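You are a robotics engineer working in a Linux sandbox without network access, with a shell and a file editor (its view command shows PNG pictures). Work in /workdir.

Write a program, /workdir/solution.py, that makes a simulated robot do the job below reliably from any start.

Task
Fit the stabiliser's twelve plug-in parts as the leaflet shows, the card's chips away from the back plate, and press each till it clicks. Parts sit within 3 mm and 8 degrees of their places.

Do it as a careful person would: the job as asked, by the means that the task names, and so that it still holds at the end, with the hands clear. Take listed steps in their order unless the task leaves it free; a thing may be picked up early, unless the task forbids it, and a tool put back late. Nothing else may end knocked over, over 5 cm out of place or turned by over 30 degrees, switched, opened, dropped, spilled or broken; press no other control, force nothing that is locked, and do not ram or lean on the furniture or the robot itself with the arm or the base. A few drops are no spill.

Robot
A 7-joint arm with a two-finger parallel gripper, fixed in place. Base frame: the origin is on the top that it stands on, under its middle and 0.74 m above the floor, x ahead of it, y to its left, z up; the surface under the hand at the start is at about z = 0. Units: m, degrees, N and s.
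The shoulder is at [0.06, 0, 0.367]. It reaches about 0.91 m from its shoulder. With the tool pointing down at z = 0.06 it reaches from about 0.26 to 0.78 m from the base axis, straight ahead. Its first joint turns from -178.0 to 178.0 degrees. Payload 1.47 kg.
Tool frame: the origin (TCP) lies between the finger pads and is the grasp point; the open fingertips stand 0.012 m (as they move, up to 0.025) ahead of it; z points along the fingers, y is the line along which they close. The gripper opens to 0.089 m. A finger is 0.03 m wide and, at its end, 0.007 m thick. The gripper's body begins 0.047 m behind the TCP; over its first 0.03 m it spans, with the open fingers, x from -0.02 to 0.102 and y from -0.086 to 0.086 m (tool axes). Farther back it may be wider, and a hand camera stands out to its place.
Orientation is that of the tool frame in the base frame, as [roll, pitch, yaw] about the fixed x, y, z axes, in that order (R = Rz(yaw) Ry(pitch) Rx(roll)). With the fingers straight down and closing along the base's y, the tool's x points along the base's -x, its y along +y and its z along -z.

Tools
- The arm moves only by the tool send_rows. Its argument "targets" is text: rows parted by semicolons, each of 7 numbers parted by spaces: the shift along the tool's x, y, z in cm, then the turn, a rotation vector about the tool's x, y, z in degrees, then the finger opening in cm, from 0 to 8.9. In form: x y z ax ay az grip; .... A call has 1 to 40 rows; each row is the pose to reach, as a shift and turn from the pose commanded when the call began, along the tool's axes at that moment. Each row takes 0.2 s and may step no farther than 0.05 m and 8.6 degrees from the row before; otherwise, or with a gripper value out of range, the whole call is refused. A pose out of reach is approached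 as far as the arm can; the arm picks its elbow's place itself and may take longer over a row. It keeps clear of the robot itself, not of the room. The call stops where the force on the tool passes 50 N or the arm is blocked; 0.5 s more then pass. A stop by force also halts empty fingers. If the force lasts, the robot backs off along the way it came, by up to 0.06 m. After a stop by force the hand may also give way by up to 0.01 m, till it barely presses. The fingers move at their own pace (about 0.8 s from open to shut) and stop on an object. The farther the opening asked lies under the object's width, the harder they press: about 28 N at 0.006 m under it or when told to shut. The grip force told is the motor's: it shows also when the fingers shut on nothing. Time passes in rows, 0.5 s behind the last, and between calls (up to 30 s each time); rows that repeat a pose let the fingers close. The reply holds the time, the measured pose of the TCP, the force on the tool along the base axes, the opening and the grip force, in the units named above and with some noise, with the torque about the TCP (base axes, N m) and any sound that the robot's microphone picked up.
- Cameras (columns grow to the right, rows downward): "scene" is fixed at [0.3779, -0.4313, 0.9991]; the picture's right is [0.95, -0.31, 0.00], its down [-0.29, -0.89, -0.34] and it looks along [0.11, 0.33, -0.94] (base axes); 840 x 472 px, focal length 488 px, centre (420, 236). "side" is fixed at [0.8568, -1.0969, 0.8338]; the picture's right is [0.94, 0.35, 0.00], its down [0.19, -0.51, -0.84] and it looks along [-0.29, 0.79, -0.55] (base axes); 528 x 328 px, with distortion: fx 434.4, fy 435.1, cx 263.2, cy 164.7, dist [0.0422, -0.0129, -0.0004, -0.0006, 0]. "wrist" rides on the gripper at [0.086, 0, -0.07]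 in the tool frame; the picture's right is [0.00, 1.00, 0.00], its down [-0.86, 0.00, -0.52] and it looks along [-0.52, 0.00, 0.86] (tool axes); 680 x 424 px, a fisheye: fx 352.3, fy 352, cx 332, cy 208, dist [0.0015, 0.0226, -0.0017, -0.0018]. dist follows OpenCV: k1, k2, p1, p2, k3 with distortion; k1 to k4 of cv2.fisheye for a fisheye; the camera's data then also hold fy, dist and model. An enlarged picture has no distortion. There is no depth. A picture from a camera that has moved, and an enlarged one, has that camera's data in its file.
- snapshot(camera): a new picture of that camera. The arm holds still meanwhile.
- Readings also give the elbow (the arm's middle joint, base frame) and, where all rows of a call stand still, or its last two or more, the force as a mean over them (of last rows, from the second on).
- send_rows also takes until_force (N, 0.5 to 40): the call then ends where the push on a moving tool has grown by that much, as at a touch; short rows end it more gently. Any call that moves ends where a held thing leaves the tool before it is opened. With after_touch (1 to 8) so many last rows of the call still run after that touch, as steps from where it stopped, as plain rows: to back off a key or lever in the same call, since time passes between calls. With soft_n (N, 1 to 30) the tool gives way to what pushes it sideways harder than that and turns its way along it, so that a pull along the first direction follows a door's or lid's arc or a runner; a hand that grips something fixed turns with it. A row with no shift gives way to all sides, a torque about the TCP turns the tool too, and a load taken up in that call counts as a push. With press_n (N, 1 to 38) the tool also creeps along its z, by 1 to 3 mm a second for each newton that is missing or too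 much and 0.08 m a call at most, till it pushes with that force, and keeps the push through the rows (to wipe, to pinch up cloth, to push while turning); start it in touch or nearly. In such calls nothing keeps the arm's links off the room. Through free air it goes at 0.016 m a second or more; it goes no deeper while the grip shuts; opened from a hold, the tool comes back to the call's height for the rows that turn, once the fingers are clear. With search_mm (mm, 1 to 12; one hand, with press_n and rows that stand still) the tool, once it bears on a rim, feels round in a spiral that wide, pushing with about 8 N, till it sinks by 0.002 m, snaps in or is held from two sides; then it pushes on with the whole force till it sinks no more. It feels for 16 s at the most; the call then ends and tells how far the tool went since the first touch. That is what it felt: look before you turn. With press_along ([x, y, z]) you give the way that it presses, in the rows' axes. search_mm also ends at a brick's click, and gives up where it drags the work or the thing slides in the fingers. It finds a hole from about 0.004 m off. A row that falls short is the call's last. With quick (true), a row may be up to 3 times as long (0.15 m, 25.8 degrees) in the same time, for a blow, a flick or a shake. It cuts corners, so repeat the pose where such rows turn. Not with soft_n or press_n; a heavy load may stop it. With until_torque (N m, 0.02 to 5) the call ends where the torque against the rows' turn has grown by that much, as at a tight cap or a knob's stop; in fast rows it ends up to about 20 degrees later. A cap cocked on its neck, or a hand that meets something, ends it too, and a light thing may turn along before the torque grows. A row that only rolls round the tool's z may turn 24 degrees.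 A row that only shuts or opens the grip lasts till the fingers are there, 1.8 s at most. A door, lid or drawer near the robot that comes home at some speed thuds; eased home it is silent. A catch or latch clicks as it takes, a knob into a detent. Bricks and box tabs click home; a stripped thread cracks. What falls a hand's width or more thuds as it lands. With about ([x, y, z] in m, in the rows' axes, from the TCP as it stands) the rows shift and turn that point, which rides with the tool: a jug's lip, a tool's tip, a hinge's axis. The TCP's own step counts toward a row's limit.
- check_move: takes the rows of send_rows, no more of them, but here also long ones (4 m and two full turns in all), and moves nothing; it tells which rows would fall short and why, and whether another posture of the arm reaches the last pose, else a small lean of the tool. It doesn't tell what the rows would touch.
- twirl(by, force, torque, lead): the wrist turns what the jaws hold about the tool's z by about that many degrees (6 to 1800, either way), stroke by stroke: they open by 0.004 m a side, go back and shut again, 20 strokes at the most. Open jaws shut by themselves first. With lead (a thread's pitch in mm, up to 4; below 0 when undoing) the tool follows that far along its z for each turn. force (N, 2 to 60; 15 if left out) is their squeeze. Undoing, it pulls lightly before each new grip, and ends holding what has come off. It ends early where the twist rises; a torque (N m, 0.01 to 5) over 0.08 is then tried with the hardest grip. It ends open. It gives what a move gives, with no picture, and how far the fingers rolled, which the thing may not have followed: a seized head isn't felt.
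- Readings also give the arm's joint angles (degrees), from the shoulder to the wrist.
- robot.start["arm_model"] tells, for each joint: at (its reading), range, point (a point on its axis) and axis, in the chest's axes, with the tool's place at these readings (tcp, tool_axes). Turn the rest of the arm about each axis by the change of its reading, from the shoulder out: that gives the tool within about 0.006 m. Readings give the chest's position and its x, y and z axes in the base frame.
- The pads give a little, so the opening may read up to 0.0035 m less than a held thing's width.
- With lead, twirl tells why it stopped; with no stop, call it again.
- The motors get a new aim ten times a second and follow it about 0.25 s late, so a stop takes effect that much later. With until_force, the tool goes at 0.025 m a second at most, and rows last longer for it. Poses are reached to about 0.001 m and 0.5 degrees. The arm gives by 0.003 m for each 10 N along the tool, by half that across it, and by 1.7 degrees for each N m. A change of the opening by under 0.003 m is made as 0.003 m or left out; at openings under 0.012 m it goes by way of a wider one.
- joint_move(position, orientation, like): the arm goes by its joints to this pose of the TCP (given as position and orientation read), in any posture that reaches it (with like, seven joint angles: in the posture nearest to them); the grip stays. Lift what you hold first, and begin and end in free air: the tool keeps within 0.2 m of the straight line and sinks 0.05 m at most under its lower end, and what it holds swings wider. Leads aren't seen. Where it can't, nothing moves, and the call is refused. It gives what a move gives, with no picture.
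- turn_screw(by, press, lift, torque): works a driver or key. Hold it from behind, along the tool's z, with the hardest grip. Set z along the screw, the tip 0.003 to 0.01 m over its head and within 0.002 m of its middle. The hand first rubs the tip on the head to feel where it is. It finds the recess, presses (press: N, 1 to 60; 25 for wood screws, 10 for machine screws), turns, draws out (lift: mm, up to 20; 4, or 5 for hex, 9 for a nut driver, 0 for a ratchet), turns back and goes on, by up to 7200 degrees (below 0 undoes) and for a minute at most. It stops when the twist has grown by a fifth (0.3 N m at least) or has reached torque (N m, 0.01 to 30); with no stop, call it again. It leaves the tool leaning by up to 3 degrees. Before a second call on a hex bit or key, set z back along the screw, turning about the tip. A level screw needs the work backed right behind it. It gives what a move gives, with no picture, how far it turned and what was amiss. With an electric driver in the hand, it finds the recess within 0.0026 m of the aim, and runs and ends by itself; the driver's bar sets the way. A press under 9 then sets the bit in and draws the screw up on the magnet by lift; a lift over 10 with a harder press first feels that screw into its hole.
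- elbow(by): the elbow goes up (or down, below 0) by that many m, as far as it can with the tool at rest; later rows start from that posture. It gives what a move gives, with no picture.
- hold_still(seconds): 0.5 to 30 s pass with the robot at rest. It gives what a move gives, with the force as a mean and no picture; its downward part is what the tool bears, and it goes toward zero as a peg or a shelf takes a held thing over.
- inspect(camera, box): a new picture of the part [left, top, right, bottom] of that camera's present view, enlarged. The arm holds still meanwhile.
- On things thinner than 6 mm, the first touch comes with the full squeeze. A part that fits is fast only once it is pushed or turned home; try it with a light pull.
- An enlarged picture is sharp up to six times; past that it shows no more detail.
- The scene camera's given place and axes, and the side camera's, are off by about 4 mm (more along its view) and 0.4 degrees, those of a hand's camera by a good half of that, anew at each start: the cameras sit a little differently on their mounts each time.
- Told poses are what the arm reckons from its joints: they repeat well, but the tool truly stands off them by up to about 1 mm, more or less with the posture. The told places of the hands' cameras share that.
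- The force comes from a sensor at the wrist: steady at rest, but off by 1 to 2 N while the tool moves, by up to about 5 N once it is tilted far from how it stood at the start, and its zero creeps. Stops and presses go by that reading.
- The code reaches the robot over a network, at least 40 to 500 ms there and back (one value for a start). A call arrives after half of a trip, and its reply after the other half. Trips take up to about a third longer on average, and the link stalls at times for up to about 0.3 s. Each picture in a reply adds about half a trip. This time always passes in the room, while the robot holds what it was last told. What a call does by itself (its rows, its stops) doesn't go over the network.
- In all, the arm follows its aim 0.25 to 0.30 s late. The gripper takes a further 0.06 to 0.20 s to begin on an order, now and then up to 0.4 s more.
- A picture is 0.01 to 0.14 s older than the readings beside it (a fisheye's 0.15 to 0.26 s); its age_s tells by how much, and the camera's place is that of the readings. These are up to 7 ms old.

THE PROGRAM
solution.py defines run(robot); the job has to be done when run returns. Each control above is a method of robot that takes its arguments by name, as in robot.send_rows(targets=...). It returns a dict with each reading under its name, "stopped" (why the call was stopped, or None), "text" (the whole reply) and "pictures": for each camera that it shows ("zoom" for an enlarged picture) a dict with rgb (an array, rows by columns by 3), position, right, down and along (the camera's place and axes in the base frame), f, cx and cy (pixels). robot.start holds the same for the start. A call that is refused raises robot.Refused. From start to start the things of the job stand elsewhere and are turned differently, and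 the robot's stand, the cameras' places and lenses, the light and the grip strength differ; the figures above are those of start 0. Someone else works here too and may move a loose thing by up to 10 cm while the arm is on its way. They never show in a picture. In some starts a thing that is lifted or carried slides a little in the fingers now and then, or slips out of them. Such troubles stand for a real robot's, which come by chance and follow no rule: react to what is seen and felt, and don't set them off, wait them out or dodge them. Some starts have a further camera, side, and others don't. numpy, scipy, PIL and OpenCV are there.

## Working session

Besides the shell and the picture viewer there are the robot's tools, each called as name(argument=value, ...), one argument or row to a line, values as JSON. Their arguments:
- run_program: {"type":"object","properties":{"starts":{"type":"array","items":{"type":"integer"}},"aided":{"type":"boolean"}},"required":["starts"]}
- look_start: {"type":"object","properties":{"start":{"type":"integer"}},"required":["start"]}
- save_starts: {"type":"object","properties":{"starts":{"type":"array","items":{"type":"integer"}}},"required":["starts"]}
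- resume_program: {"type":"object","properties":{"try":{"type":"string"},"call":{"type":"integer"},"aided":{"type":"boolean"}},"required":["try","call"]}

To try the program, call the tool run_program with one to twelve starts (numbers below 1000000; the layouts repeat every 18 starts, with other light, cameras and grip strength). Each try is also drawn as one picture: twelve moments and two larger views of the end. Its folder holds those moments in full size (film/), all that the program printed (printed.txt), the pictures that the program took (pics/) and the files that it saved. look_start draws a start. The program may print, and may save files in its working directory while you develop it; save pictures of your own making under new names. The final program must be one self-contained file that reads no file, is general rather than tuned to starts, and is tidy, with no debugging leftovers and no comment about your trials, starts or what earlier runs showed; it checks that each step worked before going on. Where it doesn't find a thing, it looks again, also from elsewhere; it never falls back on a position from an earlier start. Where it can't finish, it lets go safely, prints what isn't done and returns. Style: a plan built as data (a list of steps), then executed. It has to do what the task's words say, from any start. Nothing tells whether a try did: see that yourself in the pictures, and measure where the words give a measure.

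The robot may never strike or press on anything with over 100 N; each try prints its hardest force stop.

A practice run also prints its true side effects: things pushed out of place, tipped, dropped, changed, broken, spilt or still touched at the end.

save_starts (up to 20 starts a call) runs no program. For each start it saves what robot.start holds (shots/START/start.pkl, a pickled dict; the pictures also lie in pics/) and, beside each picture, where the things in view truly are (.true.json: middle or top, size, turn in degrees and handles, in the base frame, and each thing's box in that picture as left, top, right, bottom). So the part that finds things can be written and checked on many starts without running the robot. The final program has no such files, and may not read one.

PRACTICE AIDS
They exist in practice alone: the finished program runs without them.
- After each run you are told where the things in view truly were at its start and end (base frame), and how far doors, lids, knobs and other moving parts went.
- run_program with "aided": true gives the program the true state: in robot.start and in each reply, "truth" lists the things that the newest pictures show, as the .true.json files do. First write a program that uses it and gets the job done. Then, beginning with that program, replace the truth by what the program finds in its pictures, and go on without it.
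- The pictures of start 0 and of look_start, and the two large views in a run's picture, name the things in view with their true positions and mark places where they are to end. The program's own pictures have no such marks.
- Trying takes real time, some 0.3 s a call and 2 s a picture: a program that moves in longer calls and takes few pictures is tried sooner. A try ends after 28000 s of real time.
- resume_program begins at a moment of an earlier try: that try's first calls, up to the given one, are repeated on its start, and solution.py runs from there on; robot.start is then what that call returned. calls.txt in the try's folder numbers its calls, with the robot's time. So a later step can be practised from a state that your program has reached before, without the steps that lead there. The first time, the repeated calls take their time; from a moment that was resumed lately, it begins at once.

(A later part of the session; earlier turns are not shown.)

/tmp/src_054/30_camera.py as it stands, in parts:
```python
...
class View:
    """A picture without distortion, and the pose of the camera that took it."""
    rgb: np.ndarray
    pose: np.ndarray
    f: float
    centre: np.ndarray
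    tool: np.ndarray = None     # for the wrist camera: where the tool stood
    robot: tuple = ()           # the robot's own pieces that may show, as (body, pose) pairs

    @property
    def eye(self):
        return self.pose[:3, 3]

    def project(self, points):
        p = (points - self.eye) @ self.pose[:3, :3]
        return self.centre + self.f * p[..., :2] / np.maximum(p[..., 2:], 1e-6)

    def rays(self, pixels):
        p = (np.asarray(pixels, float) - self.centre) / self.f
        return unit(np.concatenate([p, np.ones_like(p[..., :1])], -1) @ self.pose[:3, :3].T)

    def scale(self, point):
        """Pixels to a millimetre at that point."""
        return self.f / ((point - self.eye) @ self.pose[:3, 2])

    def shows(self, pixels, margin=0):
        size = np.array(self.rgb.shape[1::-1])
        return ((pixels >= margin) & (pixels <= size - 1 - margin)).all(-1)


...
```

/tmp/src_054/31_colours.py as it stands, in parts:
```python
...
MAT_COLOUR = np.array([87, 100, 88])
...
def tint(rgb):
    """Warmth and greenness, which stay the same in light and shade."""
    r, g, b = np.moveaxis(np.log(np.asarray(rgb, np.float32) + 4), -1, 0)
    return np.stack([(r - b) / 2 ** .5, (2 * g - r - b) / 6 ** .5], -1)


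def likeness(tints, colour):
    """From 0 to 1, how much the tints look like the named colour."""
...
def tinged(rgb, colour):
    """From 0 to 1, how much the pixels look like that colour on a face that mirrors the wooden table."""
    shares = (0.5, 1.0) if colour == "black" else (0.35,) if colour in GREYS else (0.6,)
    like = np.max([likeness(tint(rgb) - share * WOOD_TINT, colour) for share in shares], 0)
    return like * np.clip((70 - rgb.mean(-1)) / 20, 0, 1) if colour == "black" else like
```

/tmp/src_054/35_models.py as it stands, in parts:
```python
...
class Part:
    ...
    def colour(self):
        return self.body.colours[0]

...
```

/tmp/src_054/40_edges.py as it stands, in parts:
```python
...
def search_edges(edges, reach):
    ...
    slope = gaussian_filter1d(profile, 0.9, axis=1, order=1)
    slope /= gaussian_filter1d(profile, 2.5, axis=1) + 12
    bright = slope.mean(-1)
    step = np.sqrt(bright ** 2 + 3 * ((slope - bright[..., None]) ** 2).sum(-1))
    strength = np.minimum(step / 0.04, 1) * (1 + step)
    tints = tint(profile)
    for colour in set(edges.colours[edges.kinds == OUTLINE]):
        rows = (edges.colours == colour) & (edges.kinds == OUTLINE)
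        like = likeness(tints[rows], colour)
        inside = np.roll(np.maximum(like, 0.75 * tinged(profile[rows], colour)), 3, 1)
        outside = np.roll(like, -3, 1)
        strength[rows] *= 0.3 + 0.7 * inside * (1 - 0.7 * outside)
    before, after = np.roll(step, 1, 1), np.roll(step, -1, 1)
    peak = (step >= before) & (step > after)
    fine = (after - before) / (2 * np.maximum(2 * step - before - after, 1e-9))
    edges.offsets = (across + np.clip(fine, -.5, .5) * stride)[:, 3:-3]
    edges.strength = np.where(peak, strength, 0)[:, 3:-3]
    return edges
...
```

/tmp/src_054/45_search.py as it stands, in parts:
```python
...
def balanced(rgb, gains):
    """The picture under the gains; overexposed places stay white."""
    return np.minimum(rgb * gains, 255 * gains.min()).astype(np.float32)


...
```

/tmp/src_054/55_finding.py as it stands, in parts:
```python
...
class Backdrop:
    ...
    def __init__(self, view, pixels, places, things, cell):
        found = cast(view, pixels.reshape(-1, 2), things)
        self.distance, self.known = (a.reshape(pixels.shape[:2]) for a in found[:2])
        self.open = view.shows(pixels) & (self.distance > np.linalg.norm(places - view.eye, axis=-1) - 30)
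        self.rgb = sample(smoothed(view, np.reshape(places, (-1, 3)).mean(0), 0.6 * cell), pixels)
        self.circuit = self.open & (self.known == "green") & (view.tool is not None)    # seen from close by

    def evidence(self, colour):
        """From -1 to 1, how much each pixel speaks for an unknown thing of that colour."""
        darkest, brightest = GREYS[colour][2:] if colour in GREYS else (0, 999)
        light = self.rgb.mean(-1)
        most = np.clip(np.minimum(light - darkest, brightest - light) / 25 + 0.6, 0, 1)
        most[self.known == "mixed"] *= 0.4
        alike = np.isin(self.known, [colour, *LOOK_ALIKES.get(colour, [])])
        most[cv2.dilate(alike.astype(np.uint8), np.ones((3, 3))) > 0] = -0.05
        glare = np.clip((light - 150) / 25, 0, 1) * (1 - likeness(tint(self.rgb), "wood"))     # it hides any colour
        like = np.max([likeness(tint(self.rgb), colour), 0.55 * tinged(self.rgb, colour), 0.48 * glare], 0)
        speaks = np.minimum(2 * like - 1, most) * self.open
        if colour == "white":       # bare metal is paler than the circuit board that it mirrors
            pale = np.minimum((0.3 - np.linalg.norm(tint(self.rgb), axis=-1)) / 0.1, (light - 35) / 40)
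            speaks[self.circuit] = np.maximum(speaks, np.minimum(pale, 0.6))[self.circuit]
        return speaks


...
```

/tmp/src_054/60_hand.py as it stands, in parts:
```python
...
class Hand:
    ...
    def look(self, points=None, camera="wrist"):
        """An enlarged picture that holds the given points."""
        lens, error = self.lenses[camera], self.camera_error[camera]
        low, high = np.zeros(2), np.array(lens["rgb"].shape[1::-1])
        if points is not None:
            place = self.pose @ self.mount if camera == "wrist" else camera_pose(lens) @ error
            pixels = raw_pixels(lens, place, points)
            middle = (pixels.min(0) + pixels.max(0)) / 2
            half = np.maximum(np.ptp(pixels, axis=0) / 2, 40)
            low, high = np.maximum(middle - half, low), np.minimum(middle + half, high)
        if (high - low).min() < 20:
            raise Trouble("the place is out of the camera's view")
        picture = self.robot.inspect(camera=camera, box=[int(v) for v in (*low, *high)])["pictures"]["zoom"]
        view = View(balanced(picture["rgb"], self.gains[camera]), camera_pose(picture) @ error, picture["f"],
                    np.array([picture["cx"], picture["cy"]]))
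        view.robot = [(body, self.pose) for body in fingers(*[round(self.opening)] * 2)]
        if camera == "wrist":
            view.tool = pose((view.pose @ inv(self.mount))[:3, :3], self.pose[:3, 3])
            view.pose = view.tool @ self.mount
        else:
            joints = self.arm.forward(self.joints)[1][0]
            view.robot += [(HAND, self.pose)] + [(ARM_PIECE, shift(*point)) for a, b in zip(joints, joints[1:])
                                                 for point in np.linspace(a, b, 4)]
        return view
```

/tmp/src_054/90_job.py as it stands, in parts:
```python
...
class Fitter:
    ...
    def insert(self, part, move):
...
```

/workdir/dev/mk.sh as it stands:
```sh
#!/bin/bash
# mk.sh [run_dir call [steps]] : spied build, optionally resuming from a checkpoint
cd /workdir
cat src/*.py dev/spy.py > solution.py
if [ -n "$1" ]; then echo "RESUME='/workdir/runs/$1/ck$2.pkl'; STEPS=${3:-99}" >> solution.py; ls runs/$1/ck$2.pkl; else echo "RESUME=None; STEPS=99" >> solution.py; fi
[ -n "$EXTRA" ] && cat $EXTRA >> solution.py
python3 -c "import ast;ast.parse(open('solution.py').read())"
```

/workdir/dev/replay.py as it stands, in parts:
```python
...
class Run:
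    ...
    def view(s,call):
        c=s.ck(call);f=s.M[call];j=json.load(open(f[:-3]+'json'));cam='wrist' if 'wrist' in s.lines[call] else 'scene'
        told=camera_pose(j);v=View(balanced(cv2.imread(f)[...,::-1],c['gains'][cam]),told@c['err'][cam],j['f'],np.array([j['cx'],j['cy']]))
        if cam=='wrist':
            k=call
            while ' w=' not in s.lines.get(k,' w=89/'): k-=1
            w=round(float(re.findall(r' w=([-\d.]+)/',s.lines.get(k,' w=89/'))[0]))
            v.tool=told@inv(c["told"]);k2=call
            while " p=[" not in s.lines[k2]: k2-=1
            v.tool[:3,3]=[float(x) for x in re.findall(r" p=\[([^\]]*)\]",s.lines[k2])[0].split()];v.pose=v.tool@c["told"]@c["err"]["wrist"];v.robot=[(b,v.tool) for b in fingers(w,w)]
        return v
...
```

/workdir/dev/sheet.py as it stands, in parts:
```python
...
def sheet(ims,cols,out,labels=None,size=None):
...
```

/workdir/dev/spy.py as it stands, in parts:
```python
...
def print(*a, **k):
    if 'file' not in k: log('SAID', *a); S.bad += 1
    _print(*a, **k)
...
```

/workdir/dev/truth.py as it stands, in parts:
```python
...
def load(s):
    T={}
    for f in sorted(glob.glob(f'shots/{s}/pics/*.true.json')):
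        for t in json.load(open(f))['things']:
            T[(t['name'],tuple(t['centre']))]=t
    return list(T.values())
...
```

View /workdir/dev/out.png

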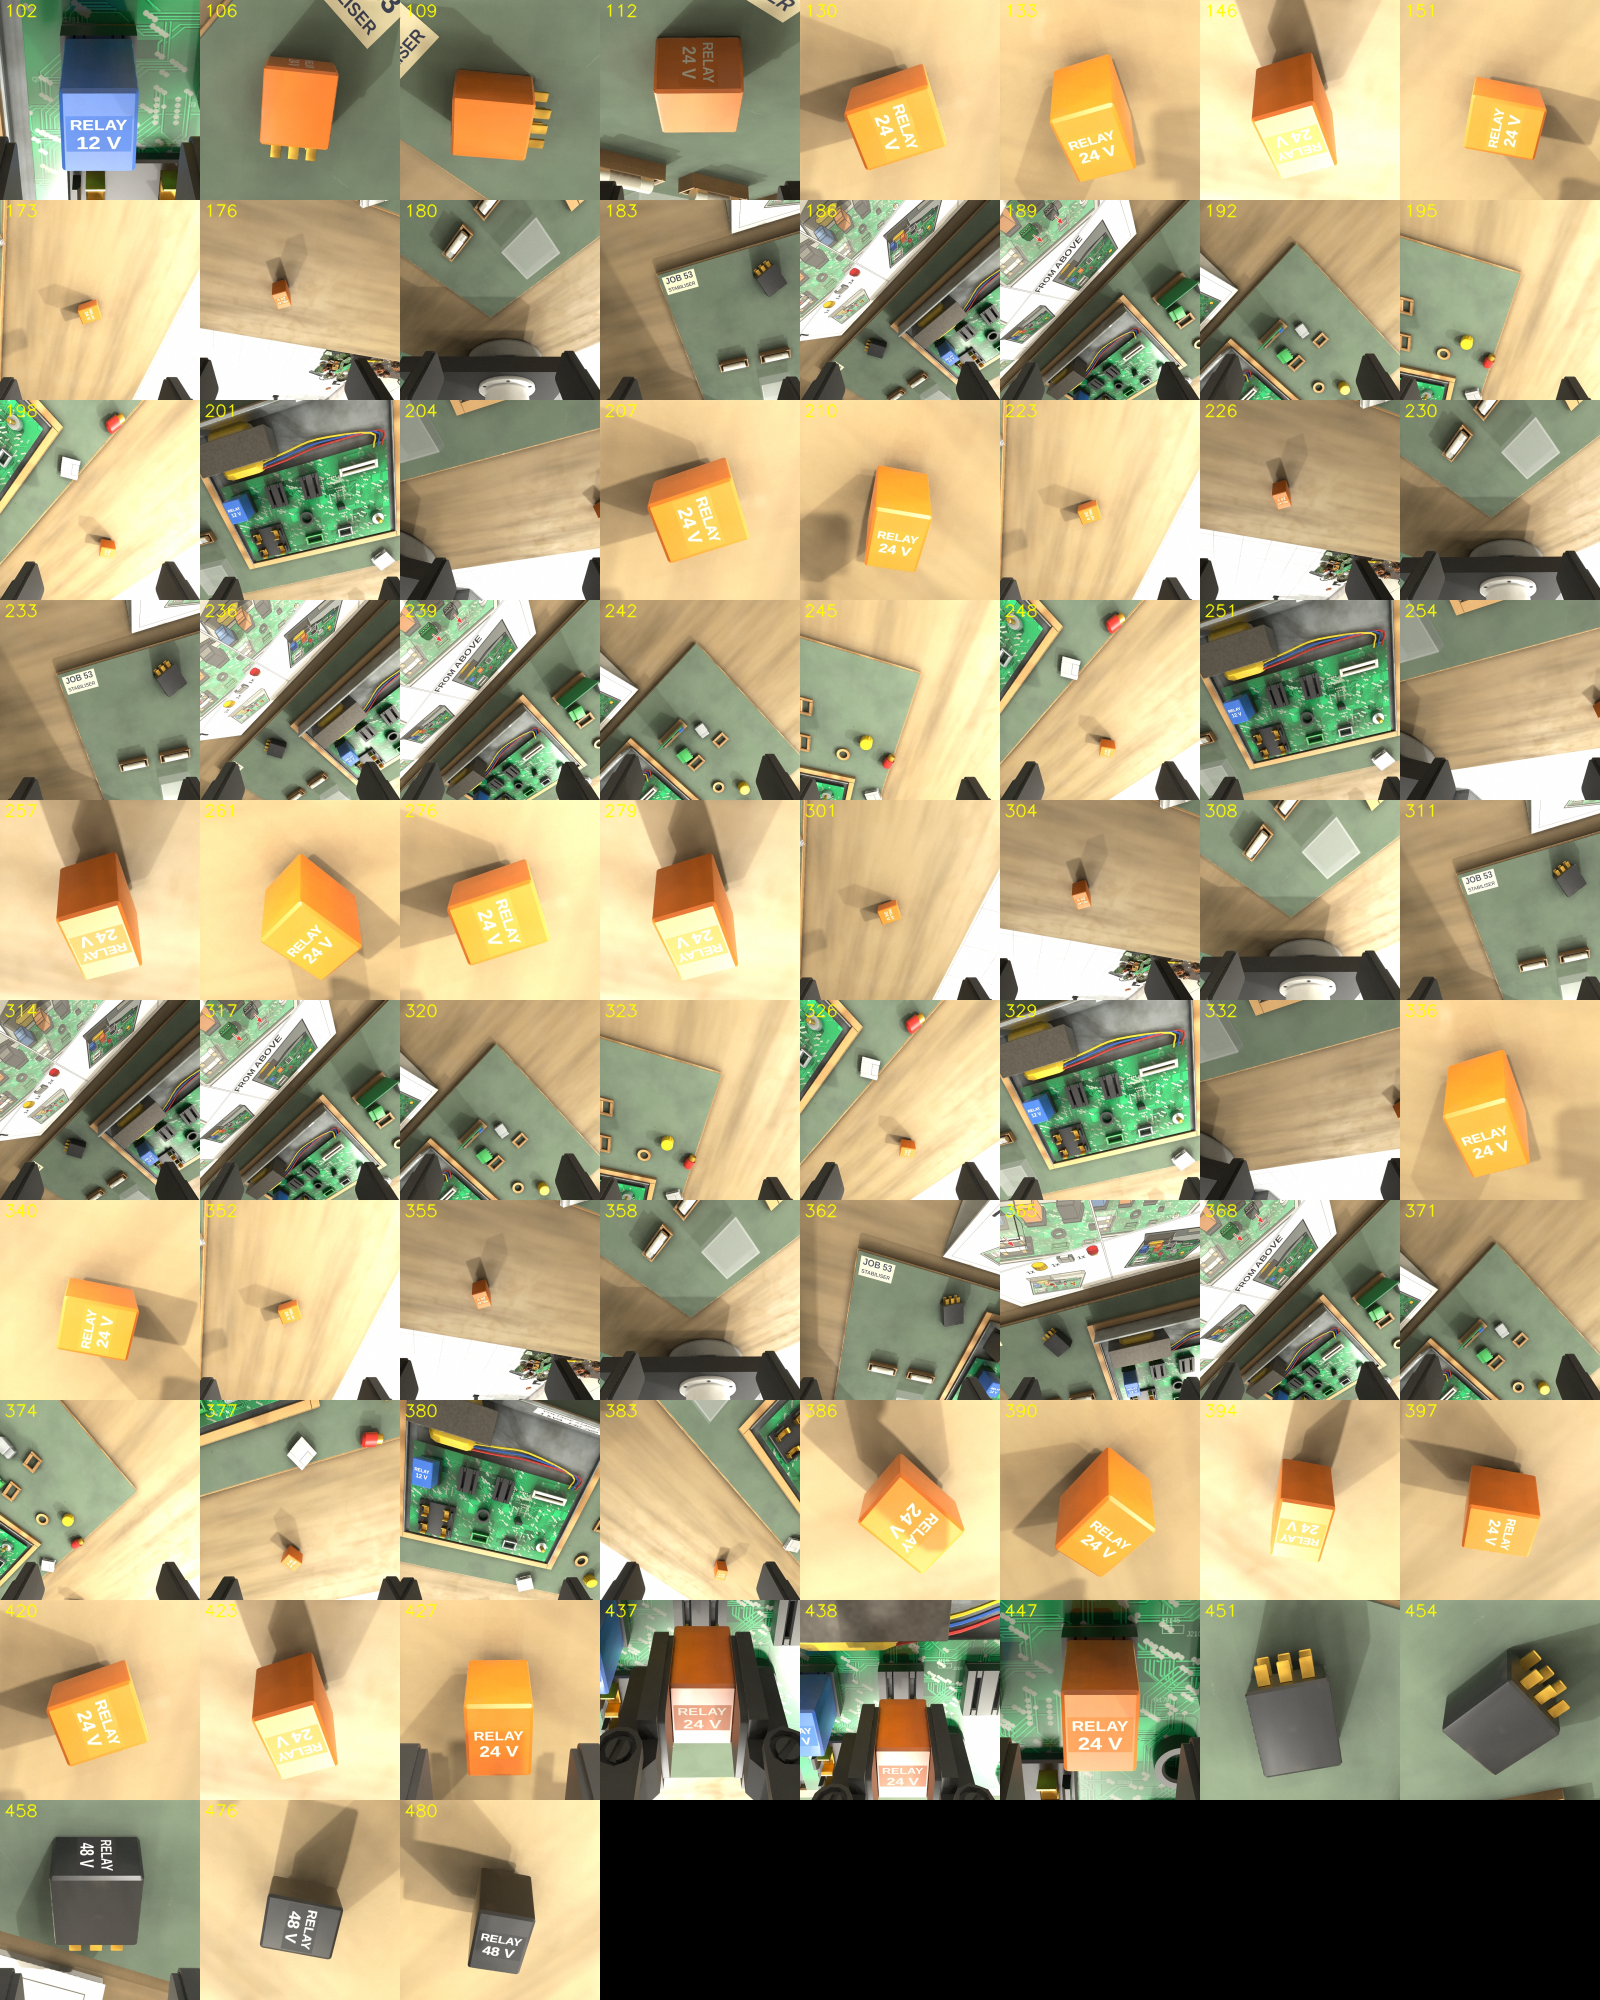

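```bash
cd /workdir && python3 - <<'EOF'
def sub(path, old, new):
    s = open(path).read()
    assert s.count(old) == 1, (path, old, s.count(old))
    open(path, 'w').write(s.replace(old, new))
open('src/31_colours.py','a').write('''

def burnt_out(rgb, white, colour):
    """From 0 to 1, how well pixels whose red alone is cut off at `white` suit that colour."""
    like = np.zeros(rgb.shape[:-1], np.float32)
    cut = (rgb[..., 0] > 0.96 * white) & (rgb[..., 1] < 0.96 * white)
    like[cut] = np.max([likeness(tint(rgb[cut] * (more, 1, 1)), colour) for more in (1.2, 1.45, 1.75, 2.1)], 0)
    like[cut] *= 1 - likeness(tint(rgb[cut]), "wood")
    return like
''')
sub('src/30_camera.py', '''    robot: tuple = ()           # the robot's own pieces that may show, as (body, pose) pairs
''', '''    robot: tuple = ()           # the robot's own pieces that may show, as (body, pose) pairs
    white: float = 255.0        # the value of what is overexposed
''')
sub('src/40_edges.py', '''        like = likeness(tints[rows], colour)
''', '''        like = np.maximum(likeness(tints[rows], colour), burnt_out(profile[rows], edges.view.white, colour))
''')
sub('src/55_finding.py', '''        self.circuit = self.open''', '''        self.white = view.white
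        self.circuit = self.open''')
sub('src/55_finding.py', '''        like = np.max([likeness(tint(self.rgb), colour), 0.55 * tinged(self.rgb, colour), 0.48 * glare], 0)
''', '''        like = np.max([likeness(tint(self.rgb), colour), 0.9 * burnt_out(self.rgb, self.white, colour),
                       0.55 * tinged(self.rgb, colour), 0.48 * glare], 0)
''')
sub('src/60_hand.py', '''                    np.array([picture["cx"], picture["cy"]]))
''', '''                    np.array([picture["cx"], picture["cy"]]), white=255 * self.gains[camera].min())
''')
sub('dev/replay.py', '''        if cam=='wrist':
''', '''        v.white=255*c['gains'][cam].min()
        if cam=='wrist':
''')
EOF
tail -25 src/31_colours.py; cat > dev/w2.py <<'EOF'
from lib import *
import re
d='/workdir/runs/054_start263'
calls=[int(l.split()[0]) for l in open(d+'/calls.txt') if l.strip().endswith('inspect')]
F=sorted(glob.glob(d+'/pics/*_zoom.png'),key=lambda f:int(re.findall(r'(\d+)_zoom',f)[0]));M=dict(zip(calls,F))
mat=cv2.imread(M[106])[...,::-1][500:600,50:150].reshape(-1,3).mean(0);print(mat)
mat=np.median(cv2.imread(M[195])[...,::-1][200:300,150:250].reshape(-1,3),0);print(mat)
g=(MAT_COLOUR+4)/(mat+4);print(g)
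I=[];C=(130,133,146,210,261,336,394,195,198)
for k in range(3):
  for c in C:
    raw=cv2.imread(M[c])[...,::-1];im=cv2.GaussianBlur(balanced(raw,g),(0,0),2)
    if k==0: print(c,raw[400,340],raw[600,60],raw.max())
    a=likeness(tint(im),'orange');b=burnt_out(im,255*g.min(),'orange')
    I.append(raw if k==0 else np.dstack([(a if k==1 else np.maximum(a,b))*255]*3).astype('u1'))
sheet(I,len(C),'/workdir/dev/out.png',list(C)*3,(170,170))
EOF
cd dev; timeout 100 python3 w2.py
python3 - <<'EOF'
import glob,pickle,re
o=[]
for d in sorted(glob.glob('/workdir/runs/0[45]*')):
    c=glob.glob(d+'/ck*.pkl')
    if c:
        g=pickle.load(open(c[0],'rb'))['gains'];o.append((round(255*g['wrist'].min()),round(255*g['scene'].min()),d.split('/')[-1]))
print(sorted(o)[:14],len(o)); print(sorted(o,key=lambda x:x[1])[:6])
EOF
```

```text
    if colour in GREYS:
        coolest, warmest = GREYS[colour][:2]
        off = np.square((tints - np.clip(tints, (coolest, -0.05), (warmest, 0.055))) / 0.02).sum(-1)
    else:
        hue, spread, weakest, strongest = HUES[colour]
        strength = np.linalg.norm(tints, axis=-1)
        nearest = np.clip(strength, weakest, strongest)
        off = ((strength - nearest) / (0.2 * nearest + 0.01)) ** 2 + (wrap(heading(tints) - hue) / spread) ** 2
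    return np.exp(-off / 2)


def tinged(rgb, colour):
    """From 0 to 1, how much the pixels look like that colour on a face that mirrors the wooden table."""
    shares = (0.5, 1.0) if colour == "black" else (0.35,) if colour in GREYS else (0.6,)
    like = np.max([likeness(tint(rgb) - share * WOOD_TINT, colour) for share in shares], 0)
    return like * np.clip((70 - rgb.mean(-1)) / 20, 0, 1) if colour == "black" else like


def burnt_out(rgb, white, colour):
    """From 0 to 1, how well pixels whose red alone is cut off at `white` suit that colour."""
    like = np.zeros(rgb.shape[:-1], np.float32)
    cut = (rgb[..., 0] > 0.96 * white) & (rgb[..., 1] < 0.96 * white)
    like[cut] = np.max([likeness(tint(rgb[cut] * (more, 1, 1)), colour) for more in (1.2, 1.45, 1.75, 2.1)], 0)
    like[cut] *= 1 - likeness(tint(rgb[cut]), "wood")
    return like
[123.78 136.66 111.12]
[157. 175. 142.]
[0.57 0.58 0.63]
130 [255 255 245] [252 217 155] 255
133 [255 209  86] [216 180 126] 255
146 [255 255 213] [251 236 182] 255
210 [253 203  78] [156 131  95] 255
261 [255 218  92] [255 232 166] 255
336 [255 205  85] [210 178 126] 255
394 [255 255 184] [255 255 218] 255
195 [170 187 151] [198 195 182] 255
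198 [255 241 176] [61 59 50] 255
[(205, 248, '040_start3'), (211, 233, '047_start213'), (214, 266, '047_start218'), (216, 214, '050_start235'), (223, 276, '050_start234'), (224, 222, '041_start110'), (224, 222, '042_start110'), (224, 222, '043_start110'), (224, 222, '044_start110'), (224, 222, '045_start110'), (224, 222, '046_start110'), (228, 244, '050_start243'), (229, 240, '047_start219'), (230, 243, '050_start244')] 42
[(216, 214, '050_start235'), (224, 222, '041_start110'), (224, 222, '042_start110'), (224, 222, '043_start110'), (224, 222, '044_start110'), (224, 222, '045_start110')]
```

View /workdir/dev/out.png

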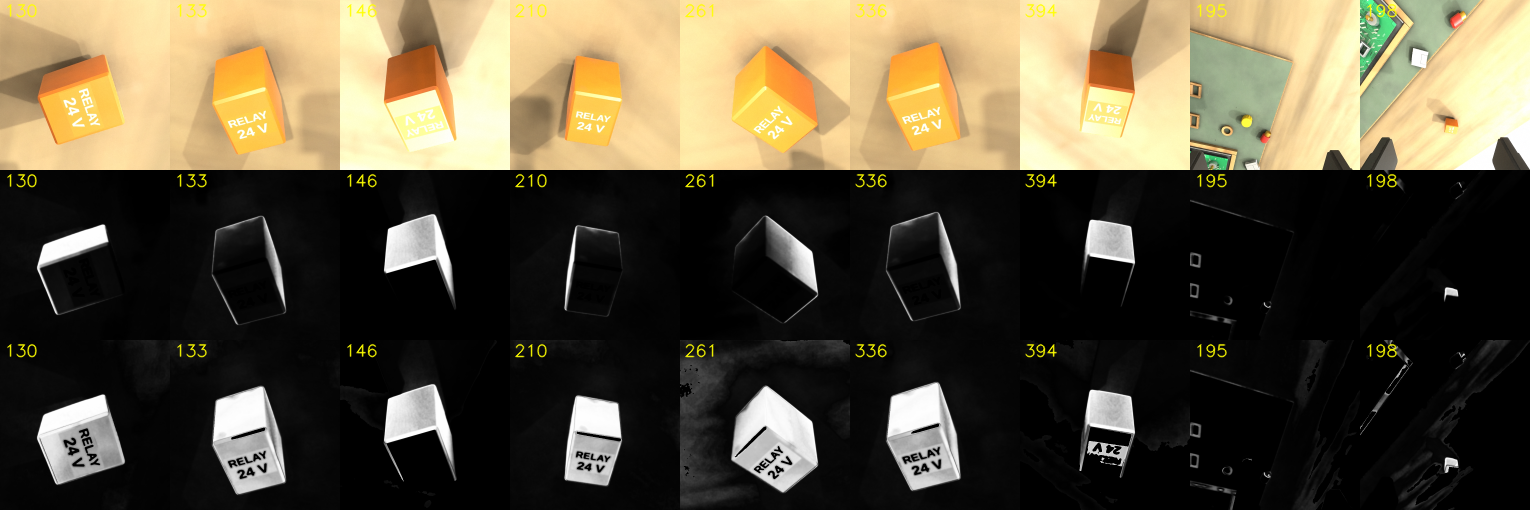

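```bash
cd /workdir && python3 - <<'EOF'
def sub(path, old, new):
    s = open(path).read()
    assert s.count(old) == 1, (path, old, s.count(old))
    open(path, 'w').write(s.replace(old, new))
sub('src/55_finding.py', '''        glare = np.clip((light - 150) / 25, 0, 1) * (1 - likeness(tint(self.rgb), "wood"))     # it hides any colour
''', '''        glare = np.clip((light - min(150, 0.8 * self.white)) / 25, 0, 1)    # it hides any colour
        glare *= 1 - likeness(tint(self.rgb), "wood")
''')
EOF
sed -n 8,36p src/55_finding.py; ls shots/0 shots/0/pics; head -c 900 shots/0/pics/000_scene.true.json
```

```text
class Backdrop:
    """A grid of pixels, and what is known to show there."""

    def __init__(self, view, pixels, places, things, cell):
        found = cast(view, pixels.reshape(-1, 2), things)
        self.distance, self.known = (a.reshape(pixels.shape[:2]) for a in found[:2])
        self.open = view.shows(pixels) & (self.distance > np.linalg.norm(places - view.eye, axis=-1) - 30)
        self.rgb = sample(smoothed(view, np.reshape(places, (-1, 3)).mean(0), 0.6 * cell), pixels)
        self.white = view.white
        self.circuit = self.open & (self.known == "green") & (view.tool is not None)    # seen from close by

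    def evidence(self, colour):
        """From -1 to 1, how much each pixel speaks for an unknown thing of that colour."""
        darkest, brightest = GREYS[colour][2:] if colour in GREYS else (0, 999)
        light = self.rgb.mean(-1)
        most = np.clip(np.minimum(light - darkest, brightest - light) / 25 + 0.6, 0, 1)
        most[self.known == "mixed"] *= 0.4
        alike = np.isin(self.known, [colour, *LOOK_ALIKES.get(colour, [])])
        most[cv2.dilate(alike.astype(np.uint8), np.ones((3, 3))) > 0] = -0.05
        glare = np.clip((light - min(150, 0.8 * self.white)) / 25, 0, 1)    # it hides any colour
        glare *= 1 - likeness(tint(self.rgb), "wood")
        like = np.max([likeness(tint(self.rgb), colour), 0.9 * burnt_out(self.rgb, self.white, colour),
                       0.55 * tinged(self.rgb, colour), 0.48 * glare], 0)
        speaks = np.minimum(2 * like - 1, most) * self.open
        if colour == "white":       # bare metal is paler than the circuit board that it mirrors
            pale = np.minimum((0.3 - np.linalg.norm(tint(self.rgb), axis=-1)) / 0.1, (light - 35) / 40)
            speaks[self.circuit] = np.maximum(speaks, np.minimum(pale, 0.6))[self.circuit]
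        return speaks

shots/0:
pics
start.pkl

shots/0/pics:
000_scene.json
000_scene.png
000_scene.true.json
000_side.json
000_side.png
000_side.true.json
000_wrist.json
000_wrist.png
000_wrist.true.json
{"time_s": 0.0, "things": [{"name": "blue relay", "centre": [0.442, 0.187, 0.022], "size": [0.021, 0.028, 0.038], "yaw": 33.0, "tilt": 90, "foot_top_z": [0.011, 0.032], "box": [354, 125, 373, 143]}, {"name": "orange relay", "centre": [0.343, -0.02, 0.022], "size": [0.021, 0.028, 0.038], "yaw": 61.0, "tilt": 90, "foot_top_z": [0.011, 0.032], "box": [337, 216, 354, 237]}, {"name": "black relay", "centre": [0.486, 0.152, 0.022], "size": [0.021, 0.028, 0.038], "yaw": 28.0, "tilt": 90, "foot_top_z": [0.011, 0.032], "box": [379, 132, 396, 153]}, {"name": "cartridge fuse", "centre": [0.385, 0.025, 0.023], "size": [0.038, 0.01, 0.01], "yaw": -45.0, "tilt": 0, "foot_top_z": [0.018, 0.028], "box": [351, 197, 368, 208]}, {"name": "cartridge fuse", "centre": [0.336, 0.074, 0.023], "size": [0.038, 0.01, 0.01], "yaw": -45.0, "tilt": 0, "foot_top_z": [0.018, 0.028], "box": [323, 184, 340, 194]}, {"name
```

save_starts(
  starts=[263,400,401,402,403,404,405,406,407,408,409,410,411,412,413,414,415,416,417,418],
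)

```text
shots/263: start.pkl, pics/000_scene.true.json, pics/000_wrist.true.json, pics/000_side.true.json
shots/400: start.pkl, pics/000_scene.true.json, pics/000_wrist.true.json, pics/000_side.true.json
shots/401: start.pkl, pics/000_scene.true.json, pics/000_wrist.true.json, pics/000_side.true.json
shots/402: start.pkl, pics/000_scene.true.json, pics/000_wrist.true.json, pics/000_side.true.json
shots/403: start.pkl, pics/000_scene.true.json, pics/000_wrist.true.json, pics/000_side.true.json
shots/404: start.pkl, pics/000_scene.true.json, pics/000_wrist.true.json, pics/000_side.true.json
shots/405: start.pkl, pics/000_scene.true.json, pics/000_wrist.true.json, pics/000_side.true.json
shots/406: start.pkl, pics/000_scene.true.json, pics/000_wrist.true.json, pics/000_side.true.json
shots/407: start.pkl, pics/000_scene.true.json, pics/000_wrist.true.json, pics/000_side.true.json
shots/408: start.pkl, pics/000_scene.true.json, pics/000_wrist.true.json, pics/000_side.true.json
shots/409: start.pkl, pics/000_scene.true.json, pics/000_wrist.true.json, pics/000_side.true.json
shots/410: start.pkl, pics/000_scene.true.json, pics/000_wrist.true.json, pics/000_side.true.json
shots/411: start.pkl, pics/000_scene.true.json, pics/000_wrist.true.json, pics/000_side.true.json
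shots/412: start.pkl, pics/000_scene.true.json, pics/000_wrist.true.json, pics/000_side.true.json
shots/413: start.pkl, pics/000_scene.true.json, pics/000_wrist.true.json, pics/000_side.true.json
shots/414: start.pkl, pics/000_scene.true.json, pics/000_wrist.true.json, pics/000_side.true.json
shots/415: start.pkl, pics/000_scene.true.json, pics/000_wrist.true.json, pics/000_side.true.json
shots/416: start.pkl, pics/000_scene.true.json, pics/000_wrist.true.json, pics/000_side.true.json
shots/417: start.pkl, pics/000_scene.true.json, pics/000_wrist.true.json, pics/000_side.true.json
shots/418: start.pkl, pics/000_scene.true.json, pics/000_wrist.true.json, pics/000_side.true.json
```

save_starts(
  starts=[419,420,421,422,423,424,425,426,427,428,429,430,431,432,433,434,435,436,437,438],
)

```text
shots/419: start.pkl, pics/000_scene.true.json, pics/000_wrist.true.json, pics/000_side.true.json
shots/420: start.pkl, pics/000_scene.true.json, pics/000_wrist.true.json, pics/000_side.true.json
shots/421: start.pkl, pics/000_scene.true.json, pics/000_wrist.true.json, pics/000_side.true.json
shots/422: start.pkl, pics/000_scene.true.json, pics/000_wrist.true.json, pics/000_side.true.json
shots/423: start.pkl, pics/000_scene.true.json, pics/000_wrist.true.json, pics/000_side.true.json
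shots/424: start.pkl, pics/000_scene.true.json, pics/000_wrist.true.json, pics/000_side.true.json
shots/425: start.pkl, pics/000_scene.true.json, pics/000_wrist.true.json, pics/000_side.true.json
shots/426: start.pkl, pics/000_scene.true.json, pics/000_wrist.true.json, pics/000_side.true.json
shots/427: start.pkl, pics/000_scene.true.json, pics/000_wrist.true.json, pics/000_side.true.json
shots/428: start.pkl, pics/000_scene.true.json, pics/000_wrist.true.json, pics/000_side.true.json
shots/429: start.pkl, pics/000_scene.true.json, pics/000_wrist.true.json, pics/000_side.true.json
shots/430: start.pkl, pics/000_scene.true.json, pics/000_wrist.true.json, pics/000_side.true.json
shots/431: start.pkl, pics/000_scene.true.json, pics/000_wrist.true.json, pics/000_side.true.json
shots/432: start.pkl, pics/000_scene.true.json, pics/000_wrist.true.json, pics/000_side.true.json
shots/433: start.pkl, pics/000_scene.true.json, pics/000_wrist.true.json, pics/000_side.true.json
shots/434: start.pkl, pics/000_scene.true.json, pics/000_wrist.true.json, pics/000_side.true.json
shots/435: start.pkl, pics/000_scene.true.json, pics/000_wrist.true.json, pics/000_side.true.json
shots/436: start.pkl, pics/000_scene.true.json, pics/000_wrist.true.json, pics/000_side.true.json
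shots/437: start.pkl, pics/000_scene.true.json, pics/000_wrist.true.json, pics/000_side.true.json
shots/438: start.pkl, pics/000_scene.true.json, pics/000_wrist.true.json, pics/000_side.true.json
```

save_starts(
  starts=[439,440,441,442,443,444,445,446,447,448,449,450,451,452,453,454,455,456,457,458],
)

```text
shots/439: start.pkl, pics/000_scene.true.json, pics/000_wrist.true.json, pics/000_side.true.json
shots/440: start.pkl, pics/000_scene.true.json, pics/000_wrist.true.json, pics/000_side.true.json
shots/441: start.pkl, pics/000_scene.true.json, pics/000_wrist.true.json, pics/000_side.true.json
shots/442: start.pkl, pics/000_scene.true.json, pics/000_wrist.true.json, pics/000_side.true.json
shots/443: start.pkl, pics/000_scene.true.json, pics/000_wrist.true.json, pics/000_side.true.json
shots/444: start.pkl, pics/000_scene.true.json, pics/000_wrist.true.json, pics/000_side.true.json
shots/445: start.pkl, pics/000_scene.true.json, pics/000_wrist.true.json, pics/000_side.true.json
shots/446: start.pkl, pics/000_scene.true.json, pics/000_wrist.true.json, pics/000_side.true.json
shots/447: start.pkl, pics/000_scene.true.json, pics/000_wrist.true.json, pics/000_side.true.json
shots/448: start.pkl, pics/000_scene.true.json, pics/000_wrist.true.json, pics/000_side.true.json
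shots/449: start.pkl, pics/000_scene.true.json, pics/000_wrist.true.json, pics/000_side.true.json
shots/450: start.pkl, pics/000_scene.true.json, pics/000_wrist.true.json, pics/000_side.true.json
shots/451: start.pkl, pics/000_scene.true.json, pics/000_wrist.true.json, pics/000_side.true.json
shots/452: start.pkl, pics/000_scene.true.json, pics/000_wrist.true.json, pics/000_side.true.json
shots/453: start.pkl, pics/000_scene.true.json, pics/000_wrist.true.json, pics/000_side.true.json
shots/454: start.pkl, pics/000_scene.true.json, pics/000_wrist.true.json, pics/000_side.true.json
shots/455: start.pkl, pics/000_scene.true.json, pics/000_wrist.true.json, pics/000_side.true.json
shots/456: start.pkl, pics/000_scene.true.json, pics/000_wrist.true.json, pics/000_side.true.json
shots/457: start.pkl, pics/000_scene.true.json, pics/000_wrist.true.json, pics/000_side.true.json
shots/458: start.pkl, pics/000_scene.true.json, pics/000_wrist.true.json, pics/000_side.true.json
```

```bash
cd /workdir && cat > dev/w3.py <<'EOF'
import cv2,sys,numpy as np
sys.path.insert(0,'/workdir/dev')
S=[263]+list(range(400,459))
T=[]
for s in S:
    w=cv2.resize(cv2.imread(f'/workdir/shots/{s}/pics/000_wrist.png'),(160,100),interpolation=cv2.INTER_AREA)
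    c=cv2.resize(cv2.imread(f'/workdir/shots/{s}/pics/000_scene.png'),(160,90),interpolation=cv2.INTER_AREA)
    t=np.vstack([w,c]);cv2.putText(t,str(s),(2,14),0,.5,(0,255,255),2);T.append(t)
cv2.imwrite('/workdir/dev/out.png',np.vstack([np.hstack(T[i:i+10]) for i in range(0,60,10)]))
EOF
python3 dev/w3.py
```

```text
(no output)
```

View /workdir/dev/out.png

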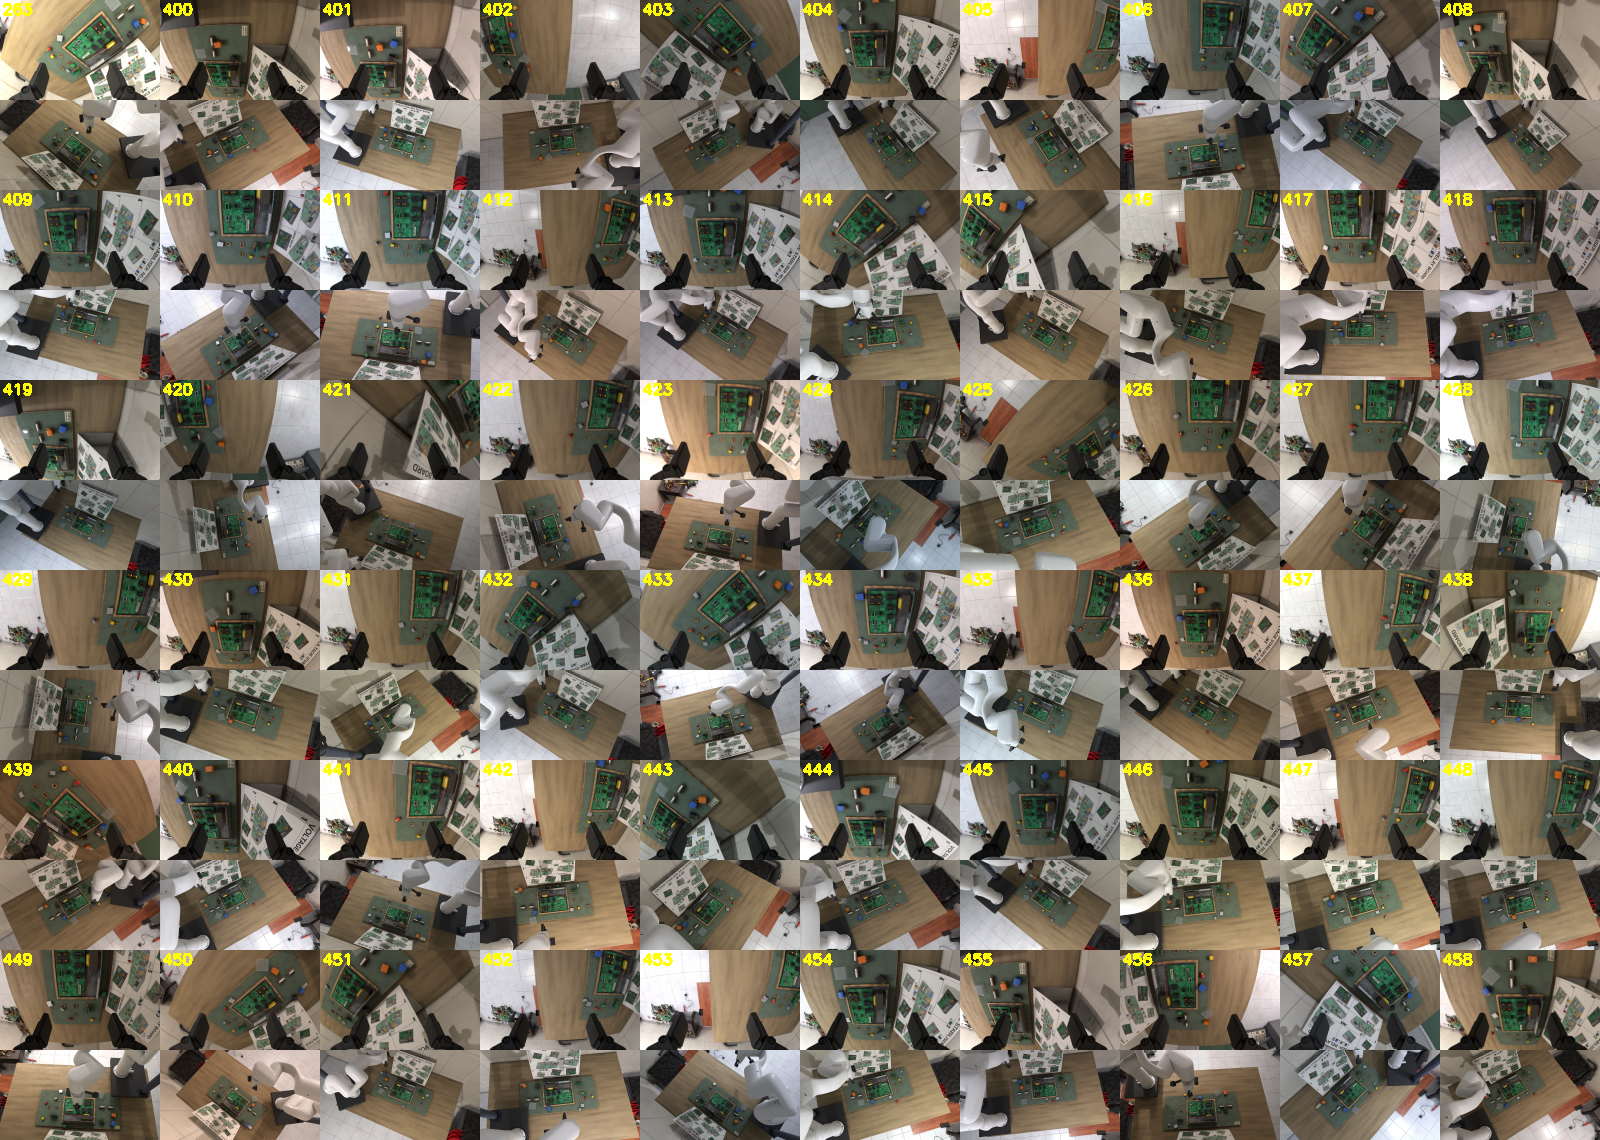

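```bash
cd /workdir && dev/mk.sh
```

```text
(no output)
```

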